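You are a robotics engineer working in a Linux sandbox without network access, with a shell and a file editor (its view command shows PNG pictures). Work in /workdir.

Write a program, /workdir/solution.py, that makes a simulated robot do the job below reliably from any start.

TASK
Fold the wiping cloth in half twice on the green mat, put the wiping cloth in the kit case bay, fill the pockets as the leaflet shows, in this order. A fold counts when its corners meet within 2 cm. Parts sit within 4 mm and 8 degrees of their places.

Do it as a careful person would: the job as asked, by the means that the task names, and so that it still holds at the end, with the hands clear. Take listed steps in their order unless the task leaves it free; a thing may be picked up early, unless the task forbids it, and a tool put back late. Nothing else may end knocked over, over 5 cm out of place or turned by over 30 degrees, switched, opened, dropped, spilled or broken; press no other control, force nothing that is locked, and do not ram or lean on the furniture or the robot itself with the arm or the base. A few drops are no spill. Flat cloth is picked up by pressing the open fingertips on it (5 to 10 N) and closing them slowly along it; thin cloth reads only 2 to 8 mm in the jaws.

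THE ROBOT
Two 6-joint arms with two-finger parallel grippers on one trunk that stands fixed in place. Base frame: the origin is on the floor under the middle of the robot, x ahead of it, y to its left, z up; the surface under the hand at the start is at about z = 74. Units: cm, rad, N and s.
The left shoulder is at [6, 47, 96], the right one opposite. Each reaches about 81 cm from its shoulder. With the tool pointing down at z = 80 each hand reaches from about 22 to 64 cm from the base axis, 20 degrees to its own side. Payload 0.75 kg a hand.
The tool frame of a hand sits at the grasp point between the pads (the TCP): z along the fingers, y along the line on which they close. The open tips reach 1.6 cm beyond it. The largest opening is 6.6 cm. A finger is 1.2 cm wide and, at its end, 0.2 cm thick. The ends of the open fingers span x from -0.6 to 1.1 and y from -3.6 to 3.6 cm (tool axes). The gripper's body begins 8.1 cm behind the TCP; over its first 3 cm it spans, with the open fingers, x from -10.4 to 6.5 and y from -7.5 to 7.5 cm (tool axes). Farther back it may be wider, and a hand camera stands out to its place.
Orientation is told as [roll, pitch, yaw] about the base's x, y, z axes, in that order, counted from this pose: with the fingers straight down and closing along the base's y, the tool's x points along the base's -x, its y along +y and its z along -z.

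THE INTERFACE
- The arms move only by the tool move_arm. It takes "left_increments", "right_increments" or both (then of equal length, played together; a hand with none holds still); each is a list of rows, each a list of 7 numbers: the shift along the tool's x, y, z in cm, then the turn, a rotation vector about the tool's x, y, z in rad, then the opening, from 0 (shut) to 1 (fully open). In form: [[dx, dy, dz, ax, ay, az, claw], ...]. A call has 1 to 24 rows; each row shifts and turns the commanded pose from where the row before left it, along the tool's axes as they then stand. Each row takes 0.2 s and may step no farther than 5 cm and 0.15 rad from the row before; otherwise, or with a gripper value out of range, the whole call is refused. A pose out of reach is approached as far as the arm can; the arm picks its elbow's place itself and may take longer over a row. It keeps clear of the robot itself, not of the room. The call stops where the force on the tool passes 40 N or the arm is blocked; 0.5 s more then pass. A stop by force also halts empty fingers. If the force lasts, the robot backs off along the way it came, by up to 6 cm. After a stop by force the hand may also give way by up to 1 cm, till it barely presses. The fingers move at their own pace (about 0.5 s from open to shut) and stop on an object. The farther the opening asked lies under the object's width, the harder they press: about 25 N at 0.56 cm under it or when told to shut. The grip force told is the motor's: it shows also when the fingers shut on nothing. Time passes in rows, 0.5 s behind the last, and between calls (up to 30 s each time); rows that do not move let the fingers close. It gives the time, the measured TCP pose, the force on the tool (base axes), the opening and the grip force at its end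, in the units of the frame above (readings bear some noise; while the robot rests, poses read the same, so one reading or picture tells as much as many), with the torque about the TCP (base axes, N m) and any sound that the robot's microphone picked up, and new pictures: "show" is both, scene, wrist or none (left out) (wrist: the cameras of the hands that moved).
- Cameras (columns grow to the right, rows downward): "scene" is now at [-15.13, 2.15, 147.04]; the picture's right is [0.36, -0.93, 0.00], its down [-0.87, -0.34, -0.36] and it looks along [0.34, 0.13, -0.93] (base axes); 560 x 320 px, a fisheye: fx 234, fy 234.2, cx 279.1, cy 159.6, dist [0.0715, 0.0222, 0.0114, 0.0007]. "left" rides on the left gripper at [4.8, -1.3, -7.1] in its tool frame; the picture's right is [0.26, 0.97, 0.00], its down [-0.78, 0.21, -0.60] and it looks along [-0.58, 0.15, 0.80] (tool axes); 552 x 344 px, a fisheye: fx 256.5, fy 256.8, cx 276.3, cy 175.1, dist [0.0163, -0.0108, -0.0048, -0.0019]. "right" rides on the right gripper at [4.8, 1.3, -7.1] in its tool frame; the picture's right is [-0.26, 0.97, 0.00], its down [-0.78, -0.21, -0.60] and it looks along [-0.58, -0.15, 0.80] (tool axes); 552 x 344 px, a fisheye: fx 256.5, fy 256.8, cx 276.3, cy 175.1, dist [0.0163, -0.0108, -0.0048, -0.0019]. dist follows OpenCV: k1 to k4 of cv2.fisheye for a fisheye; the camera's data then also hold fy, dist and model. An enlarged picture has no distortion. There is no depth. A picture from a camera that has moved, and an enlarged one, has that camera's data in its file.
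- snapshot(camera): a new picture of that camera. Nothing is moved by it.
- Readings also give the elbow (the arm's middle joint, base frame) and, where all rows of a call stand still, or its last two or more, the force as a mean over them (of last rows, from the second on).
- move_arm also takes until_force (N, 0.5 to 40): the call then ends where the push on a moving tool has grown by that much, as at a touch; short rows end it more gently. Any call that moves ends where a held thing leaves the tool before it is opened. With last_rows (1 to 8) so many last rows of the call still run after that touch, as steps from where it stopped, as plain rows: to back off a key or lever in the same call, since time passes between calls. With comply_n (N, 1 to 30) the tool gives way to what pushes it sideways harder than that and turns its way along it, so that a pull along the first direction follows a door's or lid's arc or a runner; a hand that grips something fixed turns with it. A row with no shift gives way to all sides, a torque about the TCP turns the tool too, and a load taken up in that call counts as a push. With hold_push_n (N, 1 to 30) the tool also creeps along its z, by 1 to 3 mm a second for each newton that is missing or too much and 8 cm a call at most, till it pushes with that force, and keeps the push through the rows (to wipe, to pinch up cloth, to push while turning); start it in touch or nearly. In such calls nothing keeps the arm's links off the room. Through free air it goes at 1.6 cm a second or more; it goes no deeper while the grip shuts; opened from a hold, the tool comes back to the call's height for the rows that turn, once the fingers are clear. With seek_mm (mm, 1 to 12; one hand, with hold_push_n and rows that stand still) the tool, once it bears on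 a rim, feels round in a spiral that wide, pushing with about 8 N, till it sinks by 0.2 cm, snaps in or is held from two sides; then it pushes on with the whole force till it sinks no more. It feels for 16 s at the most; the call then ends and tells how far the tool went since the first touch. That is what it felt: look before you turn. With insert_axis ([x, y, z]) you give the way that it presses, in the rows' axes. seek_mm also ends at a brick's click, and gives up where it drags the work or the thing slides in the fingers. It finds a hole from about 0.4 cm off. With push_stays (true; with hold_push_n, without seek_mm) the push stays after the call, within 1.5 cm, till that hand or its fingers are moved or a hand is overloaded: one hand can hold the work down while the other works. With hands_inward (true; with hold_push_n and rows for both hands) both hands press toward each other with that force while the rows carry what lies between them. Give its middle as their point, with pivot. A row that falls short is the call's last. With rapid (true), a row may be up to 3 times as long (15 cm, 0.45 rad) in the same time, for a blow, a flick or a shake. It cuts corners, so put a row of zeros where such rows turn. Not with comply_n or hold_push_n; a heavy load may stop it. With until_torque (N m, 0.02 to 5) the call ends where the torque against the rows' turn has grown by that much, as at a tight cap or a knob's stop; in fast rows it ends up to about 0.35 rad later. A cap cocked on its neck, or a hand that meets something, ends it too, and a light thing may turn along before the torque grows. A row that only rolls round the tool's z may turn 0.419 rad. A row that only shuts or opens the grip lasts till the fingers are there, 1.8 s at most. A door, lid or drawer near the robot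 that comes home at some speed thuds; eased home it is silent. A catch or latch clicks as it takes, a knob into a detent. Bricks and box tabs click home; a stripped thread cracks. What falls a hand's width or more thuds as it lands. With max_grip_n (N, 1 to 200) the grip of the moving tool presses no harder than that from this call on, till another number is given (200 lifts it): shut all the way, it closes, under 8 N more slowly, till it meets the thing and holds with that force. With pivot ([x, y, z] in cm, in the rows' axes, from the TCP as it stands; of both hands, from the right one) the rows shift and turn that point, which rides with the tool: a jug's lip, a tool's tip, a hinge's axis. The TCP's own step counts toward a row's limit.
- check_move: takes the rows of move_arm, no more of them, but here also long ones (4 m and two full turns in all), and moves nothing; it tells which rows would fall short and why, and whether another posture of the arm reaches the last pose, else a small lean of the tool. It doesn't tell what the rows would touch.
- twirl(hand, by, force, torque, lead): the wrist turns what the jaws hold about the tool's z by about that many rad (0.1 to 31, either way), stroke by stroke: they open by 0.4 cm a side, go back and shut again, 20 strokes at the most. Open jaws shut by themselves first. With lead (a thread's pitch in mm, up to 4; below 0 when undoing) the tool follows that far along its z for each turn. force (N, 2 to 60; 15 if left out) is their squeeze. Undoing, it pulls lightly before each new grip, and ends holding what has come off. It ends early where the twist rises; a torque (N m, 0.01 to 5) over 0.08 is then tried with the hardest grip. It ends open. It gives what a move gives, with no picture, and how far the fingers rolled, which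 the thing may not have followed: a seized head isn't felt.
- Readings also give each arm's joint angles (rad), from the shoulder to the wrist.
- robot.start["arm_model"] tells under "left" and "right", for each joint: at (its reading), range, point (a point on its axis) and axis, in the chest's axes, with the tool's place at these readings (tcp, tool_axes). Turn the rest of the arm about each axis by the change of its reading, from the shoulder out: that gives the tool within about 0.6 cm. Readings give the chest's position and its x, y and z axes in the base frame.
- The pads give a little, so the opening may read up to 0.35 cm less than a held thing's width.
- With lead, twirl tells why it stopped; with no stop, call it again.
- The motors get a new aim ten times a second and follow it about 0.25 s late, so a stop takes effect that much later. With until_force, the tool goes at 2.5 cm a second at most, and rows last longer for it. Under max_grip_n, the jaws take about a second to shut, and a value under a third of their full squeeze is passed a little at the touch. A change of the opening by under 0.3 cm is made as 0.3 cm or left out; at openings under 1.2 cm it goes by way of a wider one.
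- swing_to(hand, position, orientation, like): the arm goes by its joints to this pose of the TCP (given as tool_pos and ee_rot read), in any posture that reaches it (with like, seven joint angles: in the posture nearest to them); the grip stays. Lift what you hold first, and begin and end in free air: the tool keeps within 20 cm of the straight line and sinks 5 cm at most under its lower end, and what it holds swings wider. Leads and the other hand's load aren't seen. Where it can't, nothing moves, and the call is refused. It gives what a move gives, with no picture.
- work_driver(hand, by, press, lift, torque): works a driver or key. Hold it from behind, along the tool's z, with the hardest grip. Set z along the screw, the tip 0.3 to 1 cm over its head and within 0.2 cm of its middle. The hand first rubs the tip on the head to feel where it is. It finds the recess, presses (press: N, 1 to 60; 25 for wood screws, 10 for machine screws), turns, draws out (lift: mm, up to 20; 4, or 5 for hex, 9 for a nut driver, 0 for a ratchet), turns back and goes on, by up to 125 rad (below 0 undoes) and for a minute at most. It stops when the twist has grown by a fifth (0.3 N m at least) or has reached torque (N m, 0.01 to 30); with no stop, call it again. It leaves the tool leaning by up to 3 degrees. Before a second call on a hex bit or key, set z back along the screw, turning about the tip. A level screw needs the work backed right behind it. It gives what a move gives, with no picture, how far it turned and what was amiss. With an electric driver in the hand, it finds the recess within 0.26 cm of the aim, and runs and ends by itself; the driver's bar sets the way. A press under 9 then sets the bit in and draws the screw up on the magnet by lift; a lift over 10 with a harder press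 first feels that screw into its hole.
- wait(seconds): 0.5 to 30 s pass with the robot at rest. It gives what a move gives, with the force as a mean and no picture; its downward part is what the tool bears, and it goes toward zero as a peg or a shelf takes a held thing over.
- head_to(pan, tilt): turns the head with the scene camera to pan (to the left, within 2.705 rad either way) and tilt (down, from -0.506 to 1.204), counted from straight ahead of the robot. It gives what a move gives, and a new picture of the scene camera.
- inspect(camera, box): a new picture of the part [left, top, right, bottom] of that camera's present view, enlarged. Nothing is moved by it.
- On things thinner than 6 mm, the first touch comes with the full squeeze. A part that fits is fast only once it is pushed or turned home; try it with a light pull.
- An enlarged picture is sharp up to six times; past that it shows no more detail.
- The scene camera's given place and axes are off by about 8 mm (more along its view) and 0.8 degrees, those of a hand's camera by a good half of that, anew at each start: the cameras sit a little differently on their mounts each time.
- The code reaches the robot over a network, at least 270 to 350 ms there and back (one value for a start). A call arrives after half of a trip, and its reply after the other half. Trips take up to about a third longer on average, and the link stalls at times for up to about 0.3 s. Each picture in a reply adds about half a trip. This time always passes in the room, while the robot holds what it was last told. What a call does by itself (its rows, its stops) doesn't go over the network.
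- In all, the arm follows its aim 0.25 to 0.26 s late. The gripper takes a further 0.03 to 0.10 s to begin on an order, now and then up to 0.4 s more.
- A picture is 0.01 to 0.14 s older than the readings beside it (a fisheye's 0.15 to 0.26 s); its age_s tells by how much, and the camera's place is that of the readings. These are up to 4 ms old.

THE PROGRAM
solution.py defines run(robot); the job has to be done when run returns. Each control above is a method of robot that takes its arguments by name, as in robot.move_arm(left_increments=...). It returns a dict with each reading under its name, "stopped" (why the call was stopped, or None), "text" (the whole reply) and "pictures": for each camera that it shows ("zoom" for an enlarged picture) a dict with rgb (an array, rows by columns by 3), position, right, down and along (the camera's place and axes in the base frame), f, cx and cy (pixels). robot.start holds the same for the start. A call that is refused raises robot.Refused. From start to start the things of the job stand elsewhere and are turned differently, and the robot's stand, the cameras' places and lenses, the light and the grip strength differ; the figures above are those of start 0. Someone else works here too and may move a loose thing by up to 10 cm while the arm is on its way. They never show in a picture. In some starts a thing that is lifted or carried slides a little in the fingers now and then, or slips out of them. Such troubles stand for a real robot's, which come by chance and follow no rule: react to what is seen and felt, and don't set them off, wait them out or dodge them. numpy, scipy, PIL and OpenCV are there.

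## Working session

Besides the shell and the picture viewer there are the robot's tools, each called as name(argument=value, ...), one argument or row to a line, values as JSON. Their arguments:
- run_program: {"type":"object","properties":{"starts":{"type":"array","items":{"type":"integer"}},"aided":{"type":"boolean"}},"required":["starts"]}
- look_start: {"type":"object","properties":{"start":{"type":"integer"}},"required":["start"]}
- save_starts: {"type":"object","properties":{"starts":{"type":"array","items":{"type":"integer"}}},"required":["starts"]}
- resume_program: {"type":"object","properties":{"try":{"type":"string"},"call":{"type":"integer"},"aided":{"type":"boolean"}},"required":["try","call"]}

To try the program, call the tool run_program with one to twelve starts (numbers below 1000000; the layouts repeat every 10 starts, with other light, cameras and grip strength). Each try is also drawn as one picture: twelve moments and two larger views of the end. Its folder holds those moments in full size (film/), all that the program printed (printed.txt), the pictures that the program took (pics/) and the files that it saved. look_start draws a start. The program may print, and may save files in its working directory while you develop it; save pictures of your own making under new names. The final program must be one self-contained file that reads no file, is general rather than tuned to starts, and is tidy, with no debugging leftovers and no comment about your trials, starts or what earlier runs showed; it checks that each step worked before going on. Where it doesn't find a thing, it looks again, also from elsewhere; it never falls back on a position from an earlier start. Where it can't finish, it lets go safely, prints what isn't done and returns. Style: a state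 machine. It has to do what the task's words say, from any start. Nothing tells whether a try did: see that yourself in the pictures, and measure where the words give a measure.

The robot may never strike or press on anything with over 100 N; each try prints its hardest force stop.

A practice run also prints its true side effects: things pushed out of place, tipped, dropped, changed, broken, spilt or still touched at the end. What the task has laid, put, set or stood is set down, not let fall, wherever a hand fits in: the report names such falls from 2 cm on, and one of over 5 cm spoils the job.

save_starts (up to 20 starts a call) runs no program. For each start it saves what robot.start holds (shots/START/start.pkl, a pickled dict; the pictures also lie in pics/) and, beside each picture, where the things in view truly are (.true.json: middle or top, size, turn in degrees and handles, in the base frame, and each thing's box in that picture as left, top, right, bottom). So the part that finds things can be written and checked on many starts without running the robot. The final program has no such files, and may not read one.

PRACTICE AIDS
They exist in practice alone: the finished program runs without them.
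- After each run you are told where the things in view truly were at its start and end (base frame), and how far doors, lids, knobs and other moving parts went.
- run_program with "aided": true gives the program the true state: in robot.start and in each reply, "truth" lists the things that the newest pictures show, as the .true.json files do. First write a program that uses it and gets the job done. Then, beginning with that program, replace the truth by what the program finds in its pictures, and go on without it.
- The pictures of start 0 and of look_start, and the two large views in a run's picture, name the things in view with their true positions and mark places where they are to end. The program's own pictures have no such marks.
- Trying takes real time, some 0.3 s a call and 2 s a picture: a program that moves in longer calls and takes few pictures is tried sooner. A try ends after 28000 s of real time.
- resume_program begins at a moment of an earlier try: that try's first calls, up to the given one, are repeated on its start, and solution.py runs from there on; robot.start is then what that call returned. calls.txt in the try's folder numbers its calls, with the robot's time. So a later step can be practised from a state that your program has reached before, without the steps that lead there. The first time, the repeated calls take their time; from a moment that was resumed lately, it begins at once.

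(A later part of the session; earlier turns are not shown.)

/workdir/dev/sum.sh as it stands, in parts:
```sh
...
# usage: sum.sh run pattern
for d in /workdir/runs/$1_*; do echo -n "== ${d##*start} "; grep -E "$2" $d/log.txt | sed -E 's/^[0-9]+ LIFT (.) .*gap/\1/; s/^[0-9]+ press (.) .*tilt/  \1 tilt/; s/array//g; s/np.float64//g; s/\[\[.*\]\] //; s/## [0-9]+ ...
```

View /workdir/view/m.png

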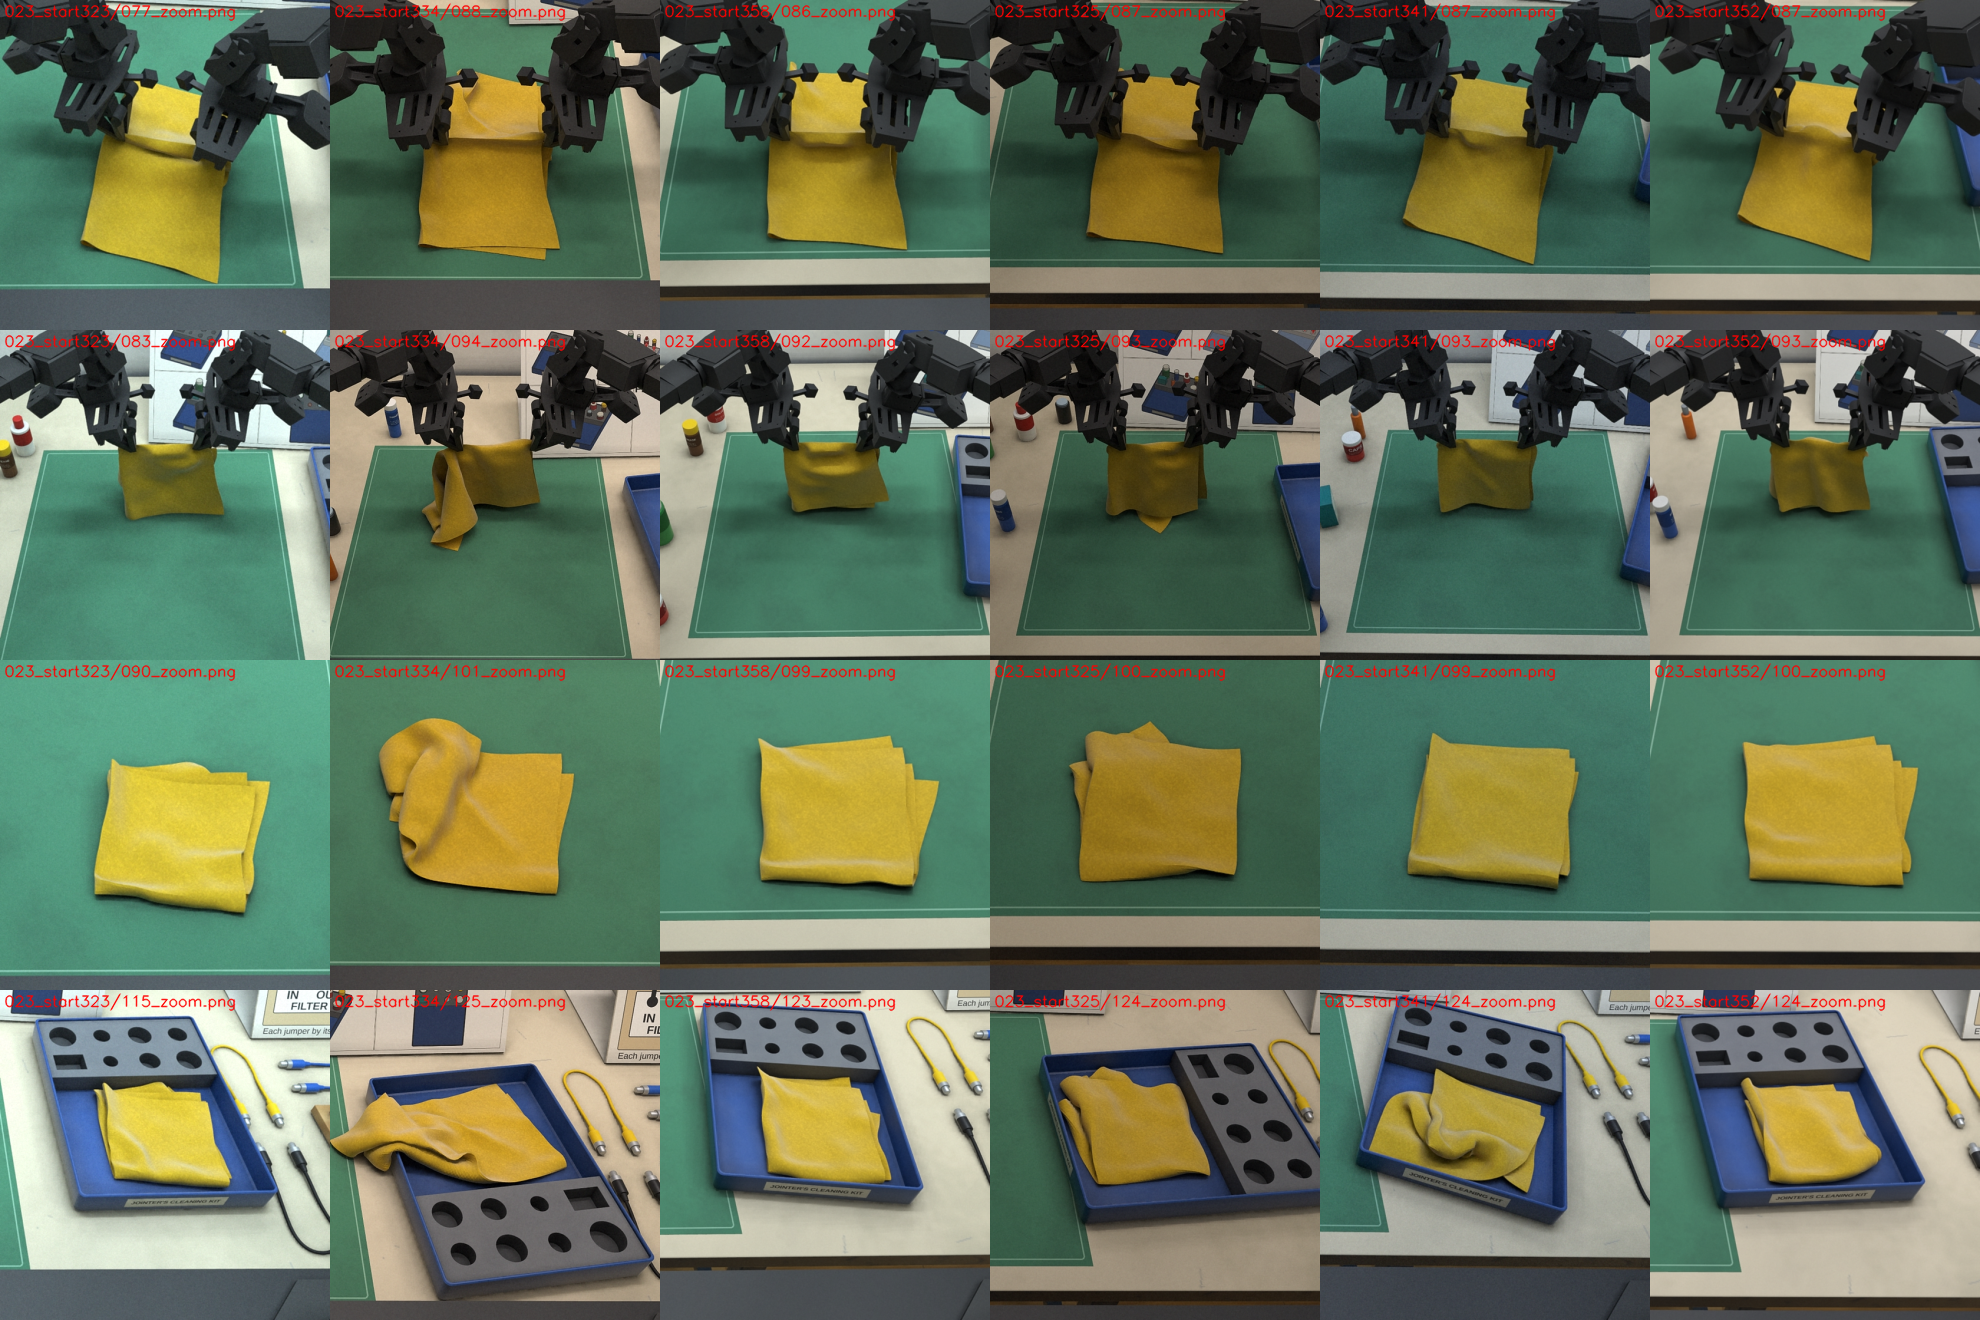

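```bash
cd /workdir; for r in 013 014 015 016 017 018 019 020; do echo "#### $r"; for d in runs/${r}_*; do echo -n "${d##*start}: "; grep -E "^## [0-9]+ (fold1|fold2|folded|done|pat)" $d/log.txt | sed -E 's/^## [0-9]+ //; s/ +/ /g; s/, /,/g' | cut -c1-110 | tr '\n' '|'; echo; done; done 2>/dev/null | cut -c1-330; cat dev/e13.py dev/prim4.py
```

```text
#### 013
501: fold1 [[53.9,16.5,74.1],[28.8,-3.0,74.2],[28.9,-3.5,74.1],[55.4,14.5,74.1]] 0.53 75.6 [ 0.5 2.5 31.8 31.8 32. |fold2 [[41.4,5.8,74.1],[34.2,6.6,74.1],[33.5,11.3,74.1],[42.6,6.8,74.1]] 0.26 78.7 [ 1.6 4.8 7.2 8.4 9.6 10.2]|
513: fold1 [[51.5,19.6,74.3],[25.0,1.0,74.1],[24.9,-0.6,74.1],[51.0,18.3,74.1]] 0.53 75.6 [ 1.4 1.6 31.2 32.2 32.4 |fold2 [[43.9,16.1,74.1],[30.7,17.1,74.2],[39.9,7.6,75.3],[44.9,10.7,74.1]] 0.33 77.9 [ 5.5 6. 9.5 13.2 13.3 15|
522: fold1 [[52.7,17.2,74.1],[27.9,-2.9,74.2],[28.0,-3.6,74.2],[53.6,15.5,74.1]] 0.54 75.7 [ 0.7 1.9 31.6 31.9 31.9|fold2 [[43.1,12.1,74.1],[40.1,10.8,74.1],[41.7,10.7,74.1],[43.2,9.6,74.1]] 0.26 78.1 [1.6 1.9 2. 2.5 3.3 3.3]|
537: fold1 [[51.2,18.9,74.3],[24.5,0.6,74.1],[24.8,-2.2,74.2],[50.4,17.5,74.1]] 0.54 75.9 [ 1.6 2.8 30.9 32.3 32.4 |fold2 [[46.8,10.5,74.1],[40.7,9.9,74.1],[44.1,8.4,74.1],[46.5,8.7,74.1]] 0.3 77.3 [1.8 2.4 3.4 3.7 5.9 6.1]|
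546: fold1 [[50.2,19.3,74.1],[24.0,0.4,74.1],[24.5,-2.2,74.1],[50.4,17.1,74.1]] 0.53 76.8 [ 2.2 2.6 31.2 32.3 32.3 |fold2 [[44.4,9.9,74.1],[37.9,11.6,74.1],[43.8,8.2,74.1],[43.1,8.5,74.3]] 0.25 78.5 [0.8 1.8 1.9 6.1 6.7 6.8]|
559: fold1 [[55.3,16.4,74.1],[29.4,-2.4,74.3],[28.7,-1.1,74.2],[55.4,13.1,74.1]] 0.51 76.3 [ 1.5 3.3 30.2 30.3 31.8|fold2 [[46.7,12.2,74.1],[35.9,16.9,74.1],[38.8,16.8,74.4],[43.4,7.5,74.9]] 0.28 78.6 [ 2.9 5.8 9.1 10.4 11.8 1|
560: fold1 [[56.3,19.4,74.3],[28.4,3.1,74.3],[27.9,2.3,74.2],[56.1,18.0,74.1]] 0.54 75.7 [ 0.9 1.4 31.5 32.3 32.3 3|fold2 [[44.7,13.5,74.1],[41.0,10.8,74.1],[44.3,8.9,74.1],[45.5,8.9,74.3]] 0.28 77.5 [1.2 3.8 4.6 4.6 4.7 4.9]|
578: fold1 [[56.3,16.4,74.1],[29.6,-1.3,74.3],[27.7,-2.9,74.2],[53.6,15.8,74.1]] 0.53 76.5 [ 2.5 2.8 29.5 31.9 32. |fold2 [[49.4,13.8,74.1],[37.7,11.9,74.1],[42.5,12.4,74.1],[42.4,7.6,74.3]] 0.27 79.7 [ 4.8 4.8 6.4 7. 9.4 11.9|
901: 
904: 
905: 
915: 
#### 014
600: fold1 [[48.6,22.0,74.4],[27.7,-1.2,74.3],[25.2,0.4,74.1],[48.3,23.1,74.1]] 0.54 75.8 [ 1.2 3. 31.2 31.8 31.9 3|fold2 [[24.0,5.0,74.1],[27.1,10.0,75.3],[29.0,11.1,75.3],[23.0,3.5,74.1]] 0.28 77.2 [1.8 2.2 6. 7.8 8. 9.8]|
614: fold1 [[46.0,21.5,75.2],[23.9,0.1,74.3],[21.2,2.0,74.2],[46.2,22.3,74.1]] 0.55 75.8 [ 1.4 3.3 30.8 31.5 31.6 3|
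625: fold1 [[50.0,17.4,75.0],[26.3,-2.7,74.5],[24.2,-0.5,74.2],[50.7,18.1,74.1]] 0.54 76.0 [ 1.3 3.1 31.1 31.4 32.1|fold2 [[23.6,8.5,74.1],[28.7,8.9,74.8],[29.2,10.3,74.8],[26.6,4.0,74.2]] 0.26 78.2 [1.5 5.2 5.4 5.4 5.9 6.8]|
637: fold1 [[47.1,22.8,74.4],[24.7,0.7,74.4],[22.9,1.9,74.1],[45.2,24.6,74.1]] 0.53 75.9 [ 2.2 2.6 31.5 31.5 31.8 3|
704: fold1 [[48.4,19.5,75.0],[22.5,1.4,74.5],[19.6,5.1,74.2],[48.2,19.3,74.1]] 0.54 76.1 [ 0.9 4.7 31.3 31.6 31.9 3|
715: fold1 [[49.4,16.7,74.8],[27.0,-3.7,74.3],[24.3,-1.9,74.2],[50.1,17.7,74.1]] 0.55 75.8 [ 1.4 3.2 30.3 31.2 31.5|fold2 [[25.7,5.7,74.1],[27.0,3.2,74.7],[27.1,7.0,74.5],[26.0,2.6,74.1]] 0.28 77.2 [1.3 2. 2.9 3.1 3.8 4.6]|
723: 
731: fold1 [[51.0,17.9,74.3],[27.5,-2.8,74.2],[25.1,-0.7,74.1],[50.5,19.3,74.1]] 0.55 75.8 [ 1.5 3.2 31.3 31.9 31.9|fold2 [[22.9,8.0,74.5],[28.6,9.5,74.3],[28.4,11.0,74.1],[24.7,6.3,74.1]] 0.27 78.1 [1.5 2.5 5. 5.9 6. 6.3]|
#### 015
800: fold1 [[60.7,-3.5,74.1],[28.3,-4.6,74.1],[27.7,-5.4,74.3],[60.0,-3.1,74.3]] 0.53 75.7 [ 0.8 1. 31.7 32.4 32.4 |fold2 [[37.8,-0.3,74.5],[27.2,-5.0,74.1],[26.6,-5.8,74.3],[27.3,-2.6,75.5]] 0.27 77.2 [ 1. 2.8 3.5 10.8 11.6 1|
814: fold1 [[60.3,2.5,74.1],[28.2,-1.8,74.1],[23.9,-3.9,74.1],[56.0,-6.0,74.1]] 0.61 76.6 [ 4.8 9.5 28.1 32.2 32.4 |
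825: fold1 [[58.7,-4.1,74.1],[26.4,-1.9,74.1],[26.1,-4.3,74.1],[58.4,-4.0,74.3]] 0.55 75.6 [ 0.4 2.4 32.1 32.3 32.4|
837: fold1 [[59.7,-2.9,74.1],[27.4,-4.7,74.1],[26.0,-5.2,74.1],[58.3,-4.0,74.2]] 0.55 75.6 [ 1.5 1.8 30.9 32.3 32.4|
904: fold1 [[59.1,-2.5,74.1],[26.7,-2.9,74.1],[24.4,-4.3,74.1],[56.6,-5.4,74.1]] 0.56 76.5 [ 2.7 3.8 30. 32.2 32.4 |
915: fold1 [[59.7,-1.8,74.1],[27.4,-1.3,74.1],[24.8,-4.1,74.1],[57.1,-5.6,74.1]] 0.57 76.0 [ 3.8 4.6 30. 32.3 32.3 |
923: fold1 [[58.9,-4.6,74.1],[26.5,-4.1,74.1],[25.6,-4.6,74.2],[58.0,-4.7,74.3]] 0.54 75.6 [ 0.9 1. 31.5 32.4 32.4 |fold2 [[25.9,-2.1,75.2],[24.1,-3.7,74.1],[23.1,-4.2,74.2],[25.4,-2.3,75.5]] 0.29 77.2 [0.6 1.1 2.4 2.6 3.3 3.6|
931: fold1 [[59.4,-4.2,74.1],[27.1,-3.8,74.1],[26.4,-4.2,74.2],[58.7,-3.6,74.3]] 0.53 75.6 [ 0.8 0.9 31.6 32.3 32.3|fold2 [[27.2,-1.6,74.5],[23.9,-5.1,74.1],[23.2,-5.4,74.2],[25.3,-3.9,75.6]] 0.28 76.9 [0.8 2.4 2.9 3.2 4.8 5.5|
#### 016
0: fold1 [[30.8,22.2,74.1],[32.1,-10.1,74.1],[31.5,-10.2,75.1],[31.0,21.3,75.7]] 0.53 75.8 [ 1.2 1.8 31.5 31.5 32|fold2 [[31.7,9.5,76.8],[31.2,9.4,74.1],[31.4,10.4,74.5],[29.5,9.3,74.1]] 0.25 77.7 [1.1 1.7 2.2 2.5 2.7 3.5]|
14: fold1 [[28.9,18.8,74.1],[32.4,-13.3,74.1],[31.5,-13.2,75.1],[29.0,17.8,75.5]] 0.54 75.9 [ 1.3 1.7 31.1 31.3 32|fold2 [[36.4,14.4,78.7],[24.6,8.9,74.1],[24.1,9.8,75.2],[32.8,14.9,84.8]] 0.27 84.8 [ 1.5 7.1 13.6 13.8 13.9 1|
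25: fold1 [[31.0,15.7,74.1],[31.2,-16.7,74.1],[37.4,-15.2,76.0],[35.0,14.5,74.5]] 0.48 76.0 [ 4.2 6.7 29.8 31.4 31|fold2 [[34.6,7.9,78.2],[29.4,8.9,74.1],[30.3,3.5,74.4],[35.4,5.5,78.6]] 0.22 79.4 [2.6 5.5 6.7 6.9 7.2 8.2]|
37: fold1 [[31.2,17.7,74.1],[32.0,-14.5,74.1],[31.1,-13.0,74.1],[32.9,17.8,75.9]] 0.51 75.9 [ 1.7 2.5 30.7 30.9 32|
44: fold1 [[29.6,17.9,74.1],[32.2,-14.2,74.1],[31.7,-14.7,75.3],[29.5,16.1,75.8]] 0.53 76.0 [ 1.4 2.5 30.5 30.9 32|fold2 [[37.7,5.2,74.3],[17.2,12.0,69.7],[16.4,13.1,69.5],[31.4,8.6,76.5]] 0.31 78.2 [ 1.4 7.5 16.1 17.2 22.1 2|
55: fold1 [[30.7,15.6,74.1],[31.1,-16.7,74.1],[30.3,-16.6,75.5],[31.1,14.7,75.7]] 0.55 75.8 [ 1.6 1.9 31.3 31.4 32|fold2 [[33.2,18.0,74.9],[26.1,5.2,74.1],[25.2,7.1,74.8],[38.9,19.4,74.3]] 0.26 77.6 [ 2.2 5.9 13.5 14.7 18.4 1|
63: fold1 [[31.7,17.1,74.1],[32.3,-15.3,74.1],[32.4,-15.6,74.2],[32.7,15.8,75.6]] 0.53 75.7 [ 0.3 2.2 31.1 31.4 32|fold2 [[44.2,3.0,74.1],[25.1,8.8,74.1],[25.3,9.1,74.2],[29.5,6.8,77.3]] 0.28 79.7 [ 0.4 5.7 5.8 15.5 19.9 20. |
71: fold1 [[31.2,17.3,74.1],[31.1,-15.0,74.1],[30.8,-14.3,75.8],[32.4,16.5,75.6]] 0.51 76.0 [ 1.9 2.1 30.8 31.6 31|fold2 [[37.3,7.2,76.2],[27.0,5.8,74.1],[27.4,6.6,75.1],[35.4,6.3,75.2]] 0.33 78.4 [ 1.3 2.3 8. 8.5 10. 10.6]|
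#### 017
201: fold1 [[29.7,17.5,74.1],[28.9,-14.7,74.1],[28.9,-15.0,75.1],[29.7,15.9,75.7]] 0.52 75.7 [ 1. 2.3 30.7 30.9 32.|fold2 [[24.4,8.3,76.1],[24.6,8.4,74.1],[23.9,9.1,74.5],[23.4,7.3,74.1]] 0.27 76.9 [1.1 1.6 1.9 1.9 2. 2.4]|
212: fold1 [[30.1,16.8,74.1],[30.9,-15.5,74.1],[30.0,-15.1,74.3],[30.4,16.0,75.8]] 0.53 75.9 [ 1. 1.9 31.1 31.5 31.|fold2 [[26.5,7.1,75.9],[26.8,7.8,74.1],[27.4,8.9,74.3],[25.6,6.9,76.2]] 0.26 77.8 [1. 1.3 2. 2.6 2.6 3.3]|
224: fold1 [[29.4,18.3,74.1],[30.4,-14.0,74.1],[30.0,-13.4,75.2],[30.2,17.7,75.8]] 0.52 76.0 [ 1.3 2. 31.1 31.7 31.|fold2 [[26.8,3.1,76.2],[27.2,2.9,74.1],[27.2,3.9,74.3],[25.5,2.9,74.3]] 0.27 77.1 [1. 1.7 2. 2.1 2.1 2.3]|
235: fold1 [[28.8,16.2,74.1],[30.1,-16.2,74.1],[29.1,-16.1,75.3],[28.8,15.2,75.5]] 0.54 76.0 [ 1.6 1.7 31.3 31.5 32|fold2 [[29.1,4.3,76.0],[28.6,5.1,74.1],[28.5,6.8,74.8],[27.5,5.5,75.2]] 0.27 77.3 [1.6 1.7 1.8 2.1 2.2 2.8]|
260: fold1 [[29.0,22.6,74.1],[30.3,-9.3,74.1],[30.3,-8.9,75.4],[30.7,22.5,76.0]] 0.52 76.0 [ 1.4 2.6 31.4 31.6 31.9|fold2 [[26.7,11.3,75.4],[25.8,10.1,74.1],[26.3,10.7,74.7],[25.3,10.0,75.7]] 0.26 76.9 [1. 1. 1.6 1.7 1.9 2. ]|
343: fold1 [[16.7,32.0,74.1],[35.6,5.7,74.1],[29.5,15.6,75.1],[35.0,32.8,97.1]] 0.46 97.4 [11.7 20.8 28.5 29.4 32.4|
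356: fold1 [[29.4,18.1,74.1],[31.1,-14.2,74.1],[30.6,-14.4,75.6],[33.7,17.3,74.4]] 0.49 76.1 [ 1.6 4.4 31.6 31.9 32|fold2 [[25.0,7.3,75.7],[26.0,8.2,74.1],[25.4,9.8,74.1],[24.1,9.2,74.2]] 0.28 77.7 [1.4 1.7 2.1 2.1 2.6 3. ]|
377: fold1 [[29.5,20.2,74.1],[30.2,-12.1,74.1],[29.5,-12.0,74.8],[29.7,18.9,75.7]] 0.53 75.8 [ 1. 2.1 30.9 31. 32.2|fold2 [[28.3,9.0,76.1],[29.2,9.0,74.1],[28.9,9.9,74.3],[27.0,9.7,74.1]] 0.27 76.9 [1. 1.9 2.1 2.2 2.3 2.5]|
#### 018
377: fold2 [[28.3,9.0,76.1],[29.2,9.0,74.1],[28.9,9.9,74.3],[27.0,9.7,74.1]] 0.27 76.9 [1. 1.9 2.1 2.2 2.3 2.5]|
#### 019
377: fold1 [[29.5,20.2,74.1],[30.2,-12.1,74.1],[29.5,-12.0,74.8],[29.7,18.9,75.7]] 0.53 75.8 [ 1. 2.1 30.9 31. 32.2|pat [[29.2,20.5,74.1],[30.1,-11.8,74.1],[29.3,-11.8,74.8],[29.3,19.3,75.7]] 0.53 75.8 [ 1.1 2. 31.1 31.2 32.3 |pat [[29.2,20.5,74.1],[30.1,-11.8,74.1],[29.3,-11.7,74.8],[29.3,19.3,75.7]] 0.52 75.8 [ 1.1 2. 31. 31.2
#### 020
405: fold1 [[46.8,18.6,74.1],[47.1,-13.8,74.1],[47.3,-14.6,74.2],[47.1,17.7,74.3]] 0.54 75.6 [ 0.8 1. 31.5 32.3 32.|fold2 [[39.0,16.1,74.5],[34.1,-1.0,74.1],[41.2,10.8,74.7],[40.9,14.3,75.8]] 0.2 78.4 [ 2.9 3.7 5.7 13.8 16.8 1|
414: fold1 [[46.7,19.9,74.1],[46.6,-12.5,74.1],[47.0,-13.5,74.2],[46.8,18.8,74.3]] 0.52 75.6 [ 1.1 1.1 31.3 32.3 32|fold2 [[29.5,20.4,74.1],[40.8,3.6,74.1],[41.3,10.6,74.3],[43.3,9.3,74.1]] 0.24 80.3 [ 2.4 6.2 7. 15.3 17.7 20.|
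420: fold1 [[47.5,23.0,74.1],[46.5,-9.3,74.1],[47.2,-9.7,74.3],[47.7,22.3,74.2]] 0.54 75.6 [ 0.7 0.8 31.6 32. 32.3 |fold2 [[38.7,8.6,74.1],[44.8,12.5,74.1],[38.6,17.6,74.1],[38.8,16.8,77.1]] 0.2 79.5 [3.1 7.2 8. 8. 8.7 9. ]|
437: fold1 [[47.9,21.0,74.1],[47.6,-11.3,74.1],[47.8,-12.1,74.2],[48.1,20.2,74.3]] 0.53 75.6 [ 0.8 0.8 31.5 32.3 32|
501: fold1 [[43.9,20.2,74.1],[47.7,-11.9,74.1],[47.9,-14.0,74.1],[45.6,18.1,74.1]] 0.55 75.9 [ 2.1 2.7 30.1 32.2 32|fold2 [[29.2,18.5,74.1],[37.9,1.3,74.1],[43.2,13.0,74.2],[44.6,9.4,74.1]] 0.25 79.9 [ 3.9 10.5 12.8 15. 17.9 1|
513: fold1 [[47.9,19.4,74.1],[48.3,-12.9,74.1],[48.7,-13.7,74.2],[48.0,18.7,74.3]] 0.54 75.6 [ 0.7 0.9 31.6 32.3 32|fold2 [[39.8,18.6,74.1],[38.3,2.9,74.1],[38.5,14.1,74.5],[45.1,12.3,74.1]] 0.25 79.0 [ 4.7 6.9 8.2 11.2 11.6 1|
526: fold1 [[47.1,19.0,74.1],[46.5,-13.4,74.1],[47.0,-13.9,74.3],[47.5,18.2,74.2]] 0.54 75.6 [ 0.7 0.9 31.6 32.1 32|
532: fold1 [[47.7,18.6,74.1],[47.5,-13.7,74.1],[47.7,-14.2,74.2],[47.7,18.1,74.3]] 0.52 75.6 [ 0.5 0.5 31.8 32.3 32|fold2 [[41.6,19.9,74.1],[35.2,2.0,74.1],[44.9,12.0,75.4],[39.1,14.2,78.8]] 0.26 80.4 [ 7.1 7.8 8.7 13.6 14. 19|
def main(robot):
    rig=Rig(robot); mat=survey(rig); L,R=rig.arms; v=NO//10%10
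    lead,rel=[(.35,[1.5,1.5]),(.7,[1.5,1.5]),(.35,[1.5,2.8,4,4]),(.7,[1.5,2.8,4,4])][v%4]; note('VAR',lead,rel[-1])
    rig.move({a:[a.upright([34,33*a.side,98],-1.2*a.side)] for a in rig.arms})
    C=cloth(rig,'start'); c=C.mean(0); d=unit(C[0]-C[1]+C[3]-C[2]); y=max(mat[1]-4.5,0)
    slide(rig,{a:c+d*a.side*12 for a in rig.arms},c,[41,y],1.571-heading(d),74.15); park(rig)
    c=np.array([44,y,74]); C=cloth(rig,'placed',c,44); n=np.cross(UP,unit(C[3]-C[2]))
    def near(tag): C=cloth(rig,tag,c,44); return {L:C[0],R:C[1]}
    if not fold(rig,{L:C[3],R:C[2]},near,n,.15,'1',lead,rel): return
    C=cloth(rig,'fold1',c,44); note('MISS1',(C[3]-C[0])[:2],(C[2]-C[1])[:2])
    d=unit(C[0]-C[1]); c=(C[0]+C[1])/2+np.cross(d,UP)*8
    slide(rig,{a:c+d*a.side*11 for a in rig.arms},c,[40.5,mat[1]*.6],-heading(d),74.3); park(rig)
    c=np.array([43,0,74]); C=cloth(rig,'turned',c,44); note('MISS1',(C[3]-C[0])[:2],(C[2]-C[1])[:2])
    if abs(C[:,1].mean()-8)>2.5:
        d=unit(C[0]-C[1]); m=(C[0]+C[1])/2+np.cross(d,UP)*8
        slide(rig,{a:m+d*a.side*11 for a in rig.arms},m,[40.5,.5],-heading(d),74.3); park(rig); C=cloth(rig,'turned',c,44)
    e=(C[0]+C[3])/2; f=(C[1]+C[2])/2; n=unit((f-e)*[1,1,0]); d=np.cross(UP,n)
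    e=e+n*min((C[0]-e)@n,(C[3]-e)@n)+d*max((C[0]-e)@d,(C[3]-e)@d)
    lo,hi=scan(rig,e+n*3,d,-4,22,w=44); l2,h2=scan(rig,e+d*(hi-2),n,-4,4,w=44); note('edges',lo,hi,l2)
    def near(tag):
        C=cloth(rig,tag,c,44); f=(C[1]+C[2])/2
        if tag[0]=='p': l,h=scan(rig,f-n*1.5,d,-4,22,w=44); l3,h3=scan(rig,f+d*(h-2),n,-4,4,w=44); near.o=d*h+n*h3
        return {L:f,R:f+near.o}
    if not fold(rig,{L:e,R:e+d*hi+n*l2},near,n,.3,'2',lead,rel,op=5.2,hrel=1.5): return
    C=cloth(rig,'fold2',np.array([38,0,74]),28); note('MISS2',(C-C[1:3].mean(0))[:,:2].round(1).tolist())
def spread(C): D=norm(C[:,None]-C[None]); return 'pairs %s diag %s'%(np.array([D[0,3],D[1,2],D[0,1],D[2,3]]).round(1),np.array([D[0,2],D[1,3]]).round(1))
def carry(rig,e,out,c,angle,op=5.5,over=1.5,lean=.4,hrel=1.3):
    "e: edge point, out: outward direction there, c: packet middle; angle: of the pull to the bay's long axis"
    R=rig.right; bay=TRUTH['kit case bay']; B=np.array(bay['top']); k=B-TRUTH['kit case']['centre']; ax=unit(np.cross(UP,k*[1,1,0]))
    yaw=wrap(heading(out)+1.571-.8,np.pi)+.8
    Q=flat(R,at(e+out*1.5,76),yaw).R
    edge_pinch2(rig,{R:(e,-out,Q)},op,8,.7); m=tip_of(R); arm=norm((m-c)[:2]); H=arm+(8 if angle==0 else 11.3)
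    opts=[rz(s*angle)@ax*t for s in (1,-1) for t in (1,-1)]
    to=min(opts,key=lambda x:abs(wrap(yaw+wrap(heading(x)-heading(out))+1.2)) ); dy=wrap(heading(to)-heading(out)); note('yaw',yaw,dy,to)
    def pose(p,h,t=1,lean=0): return tip_pose(R,at(p,74.8+h),rz(dy*t)@tilt(out,-lean)@(Q if t==0 else rz(yaw)@TOOL_DOWN))
    end=B+rz(dy)@(m-c)*[1,1,0]+ax*np.sign(ax@to)*1.5; s=end-to*(H+over)
    rig.move({R:[pose(m,3,0,.15),pose(m-out*2,H*.7,0,.1),pose(m-out*4,H+7,0)]},step=1.5,still=2); state(rig,'LIFT',[R]); cloth(rig,'hang3',c,40)
    rig.move({R:[pose(m-out*4+(s-m+out*4)*t,H+7,t) for t in np.linspace(0,1,7)]},step=2.5,still=3)
    rig.move({R:[pose(s,H+1),pose(end-to*(H-2),H-2.5,1,.1),pose(end-to*H/2,H/2,1,lean*.7)]},step=1.2); cloth(rig,'half3',B,36)
    rig.move({R:[pose(end-to*2,hrel+1.4,1,lean),pose(end,hrel,1,lean)]},step=1.2,still=1); state(rig,'laid',[R]); cloth(rig,'laid3',B,36)
    rig.play({R:[(to*g/2,np.zeros(3),o) for g,o in ((1.4,1.4),(1.6,3),(0,3))]})
    rig.move({R:[pose(end+to*2,3,1,lean),pose(end+to*3,10,1,lean)]},step=1.2)
    rig.move({R:[R.upright([25,-55,102],0)]}); C=cloth(rig,'bay',B,36); note('MISS3',spread(C),TRUTH['wiping cloth']['lies_open'],TRUTH['wiping cloth']['top_z'])
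```

```bash
cd /workdir; ls; ls dev src; cat src/10_geom.py src/20_arm.py
```

```text
__pycache__
dev
pics
runs
shots
solution.py
src
start0
view
dev:
a1.py
a2.py
a3.py
a4.py
an6.py
build.sh
cal.pkl
common.py
dry.py
e1.py
e10.py
e11.py
e12.py
e13.py
e14.py
e15.py
e16.py
e17.py
e18.py
e19.py
e2.py
e20.py
e3.py
e4.py
e5.py
e6.py
e7.py
e8.py
e9.py
k.py
kin.py
load.py
mont.py
off.py
overview.py
prim.py
prim2.py
prim3.py
prim4.py
prim5.py
prim6.py
prim7.py
prim8.py
res.py
s.sh
spy.py
sum.sh
t_cal.py
vis0.py
xlib.py

src:
10_geom.py
20_arm.py
30_mat.py
import copy
from collections import namedtuple

import cv2
import numpy as np
from scipy import ndimage
from scipy.optimize import least_squares
from scipy.spatial.transform import Rotation

# Lengths are in cm and angles in rad. The work frame is the base frame with the table top at TABLE.
TABLE = 74.0
MAT_SIDE = 44.0
UP = np.array([0.0, 0.0, 1.0])
TOOL_DOWN = np.diag([-1.0, 1.0, -1.0])
FULL_GAP = 6.6
TIP = 1.6


class Trouble(Exception):
    """A step cannot be done."""


# ---------------------------------------------------------------- geometry

Pose = namedtuple("Pose", "p R")


def turn(vector):
    return Rotation.from_rotvec(vector).as_matrix()


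def turn_of(matrix):
    return Rotation.from_matrix(matrix).as_rotvec()


def ry(angle):
    c, s = np.cos(angle), np.sin(angle)
    return np.array([[c, 0, s], [0, 1, 0], [-s, 0, c]])


def rz(angle):
    c, s = np.cos(angle), np.sin(angle)
    return np.array([[c, -s, 0], [s, c, 0], [0, 0, 1]])


def norm(vector):
    return np.linalg.norm(vector, axis=-1)


def unit(vector):
    return np.asarray(vector, float) / (norm(vector)[..., None] + 1e-12)


def at(point, z):
    """The point at another height."""
    return np.array([point[0], point[1], z], float)


def heading(vector):
    return np.arctan2(vector[1], vector[0])


def toward(angle):
    return np.array([np.cos(angle), np.sin(angle), 0.0])


def wrap(angle, period=2 * np.pi):
    return (angle + period / 2) % period - period / 2


class View:
    """A picture with its camera, fisheye or pinhole."""

    def __init__(self, picture):
        self.rgb = np.asarray(picture["rgb"], np.float32)
        u, _, v = np.linalg.svd(np.array([picture["right"], picture["down"], picture["along"]], float).T)
        self.told = self.pose = Pose(np.array(picture["position"], float), u @ v)
        self.focal = np.array([picture["f"], picture.get("fy", picture["f"])], float)
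        self.centre = np.array([picture["cx"], picture["cy"]], float)
        self.dist = picture.get("dist")

    def placed(self, pose):
        other = copy.copy(self)
        other.pose = pose
        return other

    def stretch(self, angle):
        square, k = angle * angle, self.dist
        return 1 + square * (k[0] + square * (k[1] + square * (k[2] + square * k[3])))

    def project(self, points):
        d = (np.asarray(points, float) - self.pose.p) @ self.pose.R
        if self.dist is None:
            return self.centre + self.focal * d[..., :2] / np.maximum(d[..., 2:], 1e-3)
        radius = np.hypot(d[..., 0], d[..., 1]) + 1e-12
        angle = np.minimum(np.arctan2(radius, d[..., 2]), 1.45)
        return self.centre + self.focal * d[..., :2] * (angle * self.stretch(angle) / radius)[..., None]

    def ray(self, pixels):
        m = (np.asarray(pixels, float) - self.centre) / self.focal
        if self.dist is None:
            d = np.concatenate([m, np.ones_like(m[..., :1])], -1)
        else:
            angle = bent = norm(m) + 1e-12
            for _ in range(12):
                angle = bent / self.stretch(np.minimum(angle, 1.45))
            d = np.concatenate([m * (np.sin(angle) / bent)[..., None], np.cos(angle)[..., None]], -1)
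        return unit(d) @ self.pose.R.T

    def hit(self, pixels, z):
        """Where the rays of these pixels meet the level z."""
        d = self.ray(pixels)
        return self.pose.p + d * (z - self.pose.p[2]) / np.minimum(d[..., 2:], -1e-3)


def sample(image, pixels, outside=0.0):
    return ndimage.map_coordinates(image, [pixels[..., 1], pixels[..., 0]], order=1, cval=outside)


# ---------------------------------------------------------------- arms

class Arm:
    """Kinematics of one arm, and the error between its readings and its true pose."""

    UPPER, FORE, HAND = np.array([6.0, 0.0, 30.0]), 30.0, 19.97
    # Spread of the error: camera shift and turn on its mount, then the six joints' offsets.
    SPREAD = np.array([0.5] * 3 + [0.008] * 3 + [0.02] * 3 + [0.04] * 3)

    def __init__(self, name, start):
        self.name = name
        self.side = 1 if name == "left" else -1
        self.shoulder = np.array([6.0, 47.0 * self.side, 96.0])
        self.error = np.zeros(12)
        self.rise = 0.0
        self.update(start)
        self.aim = self.read.R
        self.opening = FULL_GAP if self.gap > FULL_GAP - 0.3 else self.gap
        self.whole = View(start["pictures"][name])
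        camera = self.whole.told
        self.mount = Pose(self.read.R.T @ (camera.p - self.read.p), self.read.R.T @ camera.R)

    def update(self, reply):
        value = lambda key: np.array(reply[f"{self.name}_{key}"], float)
        self.read = Pose(value("tool_pos"), Rotation.from_euler("xyz", value("ee_rot")).as_matrix() @ TOOL_DOWN)
        self.gap, self.squeeze = float(value("finger_gap")), float(value("grip_force"))
        self.force, self.torque = value("force"), value("torque")
        self.angles = value("joint angles")

    def forward(self, q):
        upper = rz(q[0]) @ ry(q[1])
        fore = upper @ ry(q[2])
        tool = fore @ rz(q[3]) @ ry(q[4]) @ rz(q[5])
        return Pose(self.shoulder + upper @ self.UPPER + fore[:, 2] * self.FORE + tool[:, 2] * self.HAND, tool)

    def inverse(self, pose):
        wrist = pose.p - pose.R[:, 2] * self.HAND - self.shoulder
        upper, offset = norm(self.UPPER), np.arctan2(self.UPPER[0], self.UPPER[2])
        bend = np.arccos(np.clip((wrist @ wrist - upper ** 2 - self.FORE ** 2) / (2 * upper * self.FORE), -1, 1))
        lean = np.arctan2(norm(wrist[:2]), wrist[2]) - np.arctan2(self.FORE * np.sin(bend),
                                                                  upper + self.FORE * np.cos(bend))
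        m = (rz(heading(wrist)) @ ry(lean + bend)).T @ pose.R
        return np.array([heading(wrist), lean - offset, bend + offset, np.arctan2(m[1, 2], m[0, 2]),
                         np.arccos(np.clip(m[2, 2], -1, 1)), np.arctan2(m[2, 1], -m[2, 0])])

    def true_of(self, read):
        pose = self.forward(self.inverse(read) + self.error[6:])
        return Pose(pose.p + UP * self.rise, pose.R)

    def reading_of(self, pose):
        """The reading that the arm gives when it truly is at this pose."""
        read = pose
        for _ in range(3):
            true, model = self.true_of(read), self.forward(self.inverse(read))
            read = Pose(pose.p - true.p + model.p, pose.R @ true.R.T @ model.R)
        return read

    @property
    def pose(self):
        return self.true_of(self.read)

    def tool_in(self, view):
        """The true pose of the tool when its camera took this view."""
        R = view.told.R @ self.mount.R.T
        return self.true_of(Pose(view.told.p - R @ self.mount.p, R))

    def camera_at(self, tool):
        return Pose(tool.p + tool.R @ (self.mount.p + self.error[:3]), tool.R @ turn(self.error[3:6]) @ self.mount.R)

    def bearing(self, point):
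        return heading(point - self.shoulder)

    def lean_for(self, point, reach=58.5):
        """The least outward lean of the tool with which the point is in easy reach."""
        lean = np.arange(0, 1.3, 0.01)
        span = np.hypot(norm((point - self.shoulder)[:2]) - self.HAND * np.sin(lean),
                        point[2] + self.HAND * np.cos(lean) - self.shoulder[2])
        return lean[np.argmin(np.maximum(span, reach))]

    def upright(self, point, yaw, lean=None):
        """The pose at this point with the tool turned by yaw and pointing down as nearly as it can."""
        point = np.asarray(point, float)
        lean = self.lean_for(point) if lean is None else lean
        return Pose(point, turn(np.cross(toward(self.bearing(point)), UP) * lean) @ rz(yaw) @ TOOL_DOWN)


class Rig:
    """The robot: moves in the work frame and corrected pictures."""

    def __init__(self, robot):
        self.robot = robot
        self.left, self.right = self.arms = [Arm(name, robot.start) for name in ("left", "right")]
        self.scene_error = np.zeros(6)
        self.scene = View(robot.start["pictures"]["scene"])
        self.stopped = None

    def call(self, name, **arguments):
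        reply = getattr(self.robot, name)(**arguments)
        if "left_tool_pos" in reply:
            for arm in self.arms:
                arm.update(reply)
        return reply

    def play(self, rows, **options):
        """Runs rows that are given in the base frame as (shift, turn, opening). True if all of them ran."""
        count = max(len(each) for each in rows.values())
        for first in range(0, count, 24):
            increments, aims = {}, {}
            for arm, each in rows.items():
                each = each + [(np.zeros(3), np.zeros(3), each[-1][2])] * (count - len(each))
                R, out = arm.aim, []
                for shift, spin, opening in each[first:first + 24]:
                    out.append([float(v) for v in (*(R.T @ shift), *(R.T @ spin), opening / FULL_GAP)])
                    R = turn(spin) @ R
                increments[arm.name + "_increments"], aims[arm] = out, (R, opening)
            reply = self.call("move_arm", **increments, **options)
            short = "out of reach" in reply["text"]
            self.stopped = reply["stopped"] or ("out of reach" if short else None)
            for arm, (R, opening) in aims.items():
                arm.aim, arm.opening = arm.read.R if self.stopped else R, opening
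            if self.stopped:
                return False
        return True

    def move(self, paths, step=4.0, still=0, opening=None, **options):
        """Takes each arm through its poses, in step, starting from where it is measured to be."""
        rows = {arm: [] for arm in paths}
        last = {arm: arm.read for arm in paths}
        gaps = {arm: arm.opening if opening is None else opening for arm in paths}
        for index in range(max(len(path) for path in paths.values())):
            legs = {}
            for arm, path in paths.items():
                goal = arm.reading_of(path[min(index, len(path) - 1)])
                legs[arm], last[arm] = (goal.p - last[arm].p, turn_of(goal.R @ last[arm].R.T)), goal
            count = int(max(max(norm(shift) / step, norm(spin) / 0.14) for shift, spin in legs.values())) + 1
            for arm, (shift, spin) in legs.items():
                rows[arm] += [(shift / count, spin / count, gaps[arm])] * count
        for arm in paths:
            rows[arm] += [(np.zeros(3), np.zeros(3), gaps[arm])] * still
        return self.play(rows, **options)

    def settle(self, goals, tolerance=0.15, tries=3):
        """Corrects the arms until they rest at their goals."""
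        for _ in range(tries):
            off = {arm: [goal] for arm, goal in goals.items()
                   if norm(goal.p - arm.pose.p) > tolerance
                   or norm(turn_of(goal.R @ arm.pose.R.T)) > tolerance / 15}
            if not off or not self.move(off, still=2):
                break

    def grip(self, arms, openings, **options):
        """Steps the fingers through these openings while the arms stand still."""
        return self.play({arm: [(np.zeros(3), np.zeros(3), gap) for gap in openings] for arm in arms}, **options)

    def corrected(self, view, arm=None):
        if arm:
            return view.placed(arm.camera_at(arm.tool_in(view)))
        p, R = view.told
        return view.placed(Pose(p + R @ self.scene_error[:3], R @ turn(self.scene_error[3:])))

    def snapshot(self, arm=None):
        name = arm.name if arm else "scene"
        return self.corrected(View(self.call("snapshot", camera=name)["pictures"][name]), arm)

    def aim_head(self, pan, tilt):
        self.scene = View(self.call("head_to", pan=pan, tilt=tilt)["pictures"]["scene"])

    def zoom(self, points, arm=None):
        """An enlarged picture of these points, from the scene camera or from an arm's."""
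        whole = arm.whole.placed(arm.camera_at(arm.pose)) if arm else self.corrected(self.scene)
        pixels = whole.project(points)
        size = np.array(whole.rgb.shape[1::-1]) - 1
        low = np.clip(pixels.min(0), 0, size - 40)
        high = np.clip(pixels.max(0), low + 40, size)
        reply = self.call("inspect", camera=arm.name if arm else "scene", box=[int(v) for v in (*low, *high)])
        return self.corrected(View(reply["pictures"]["zoom"]), arm)
```

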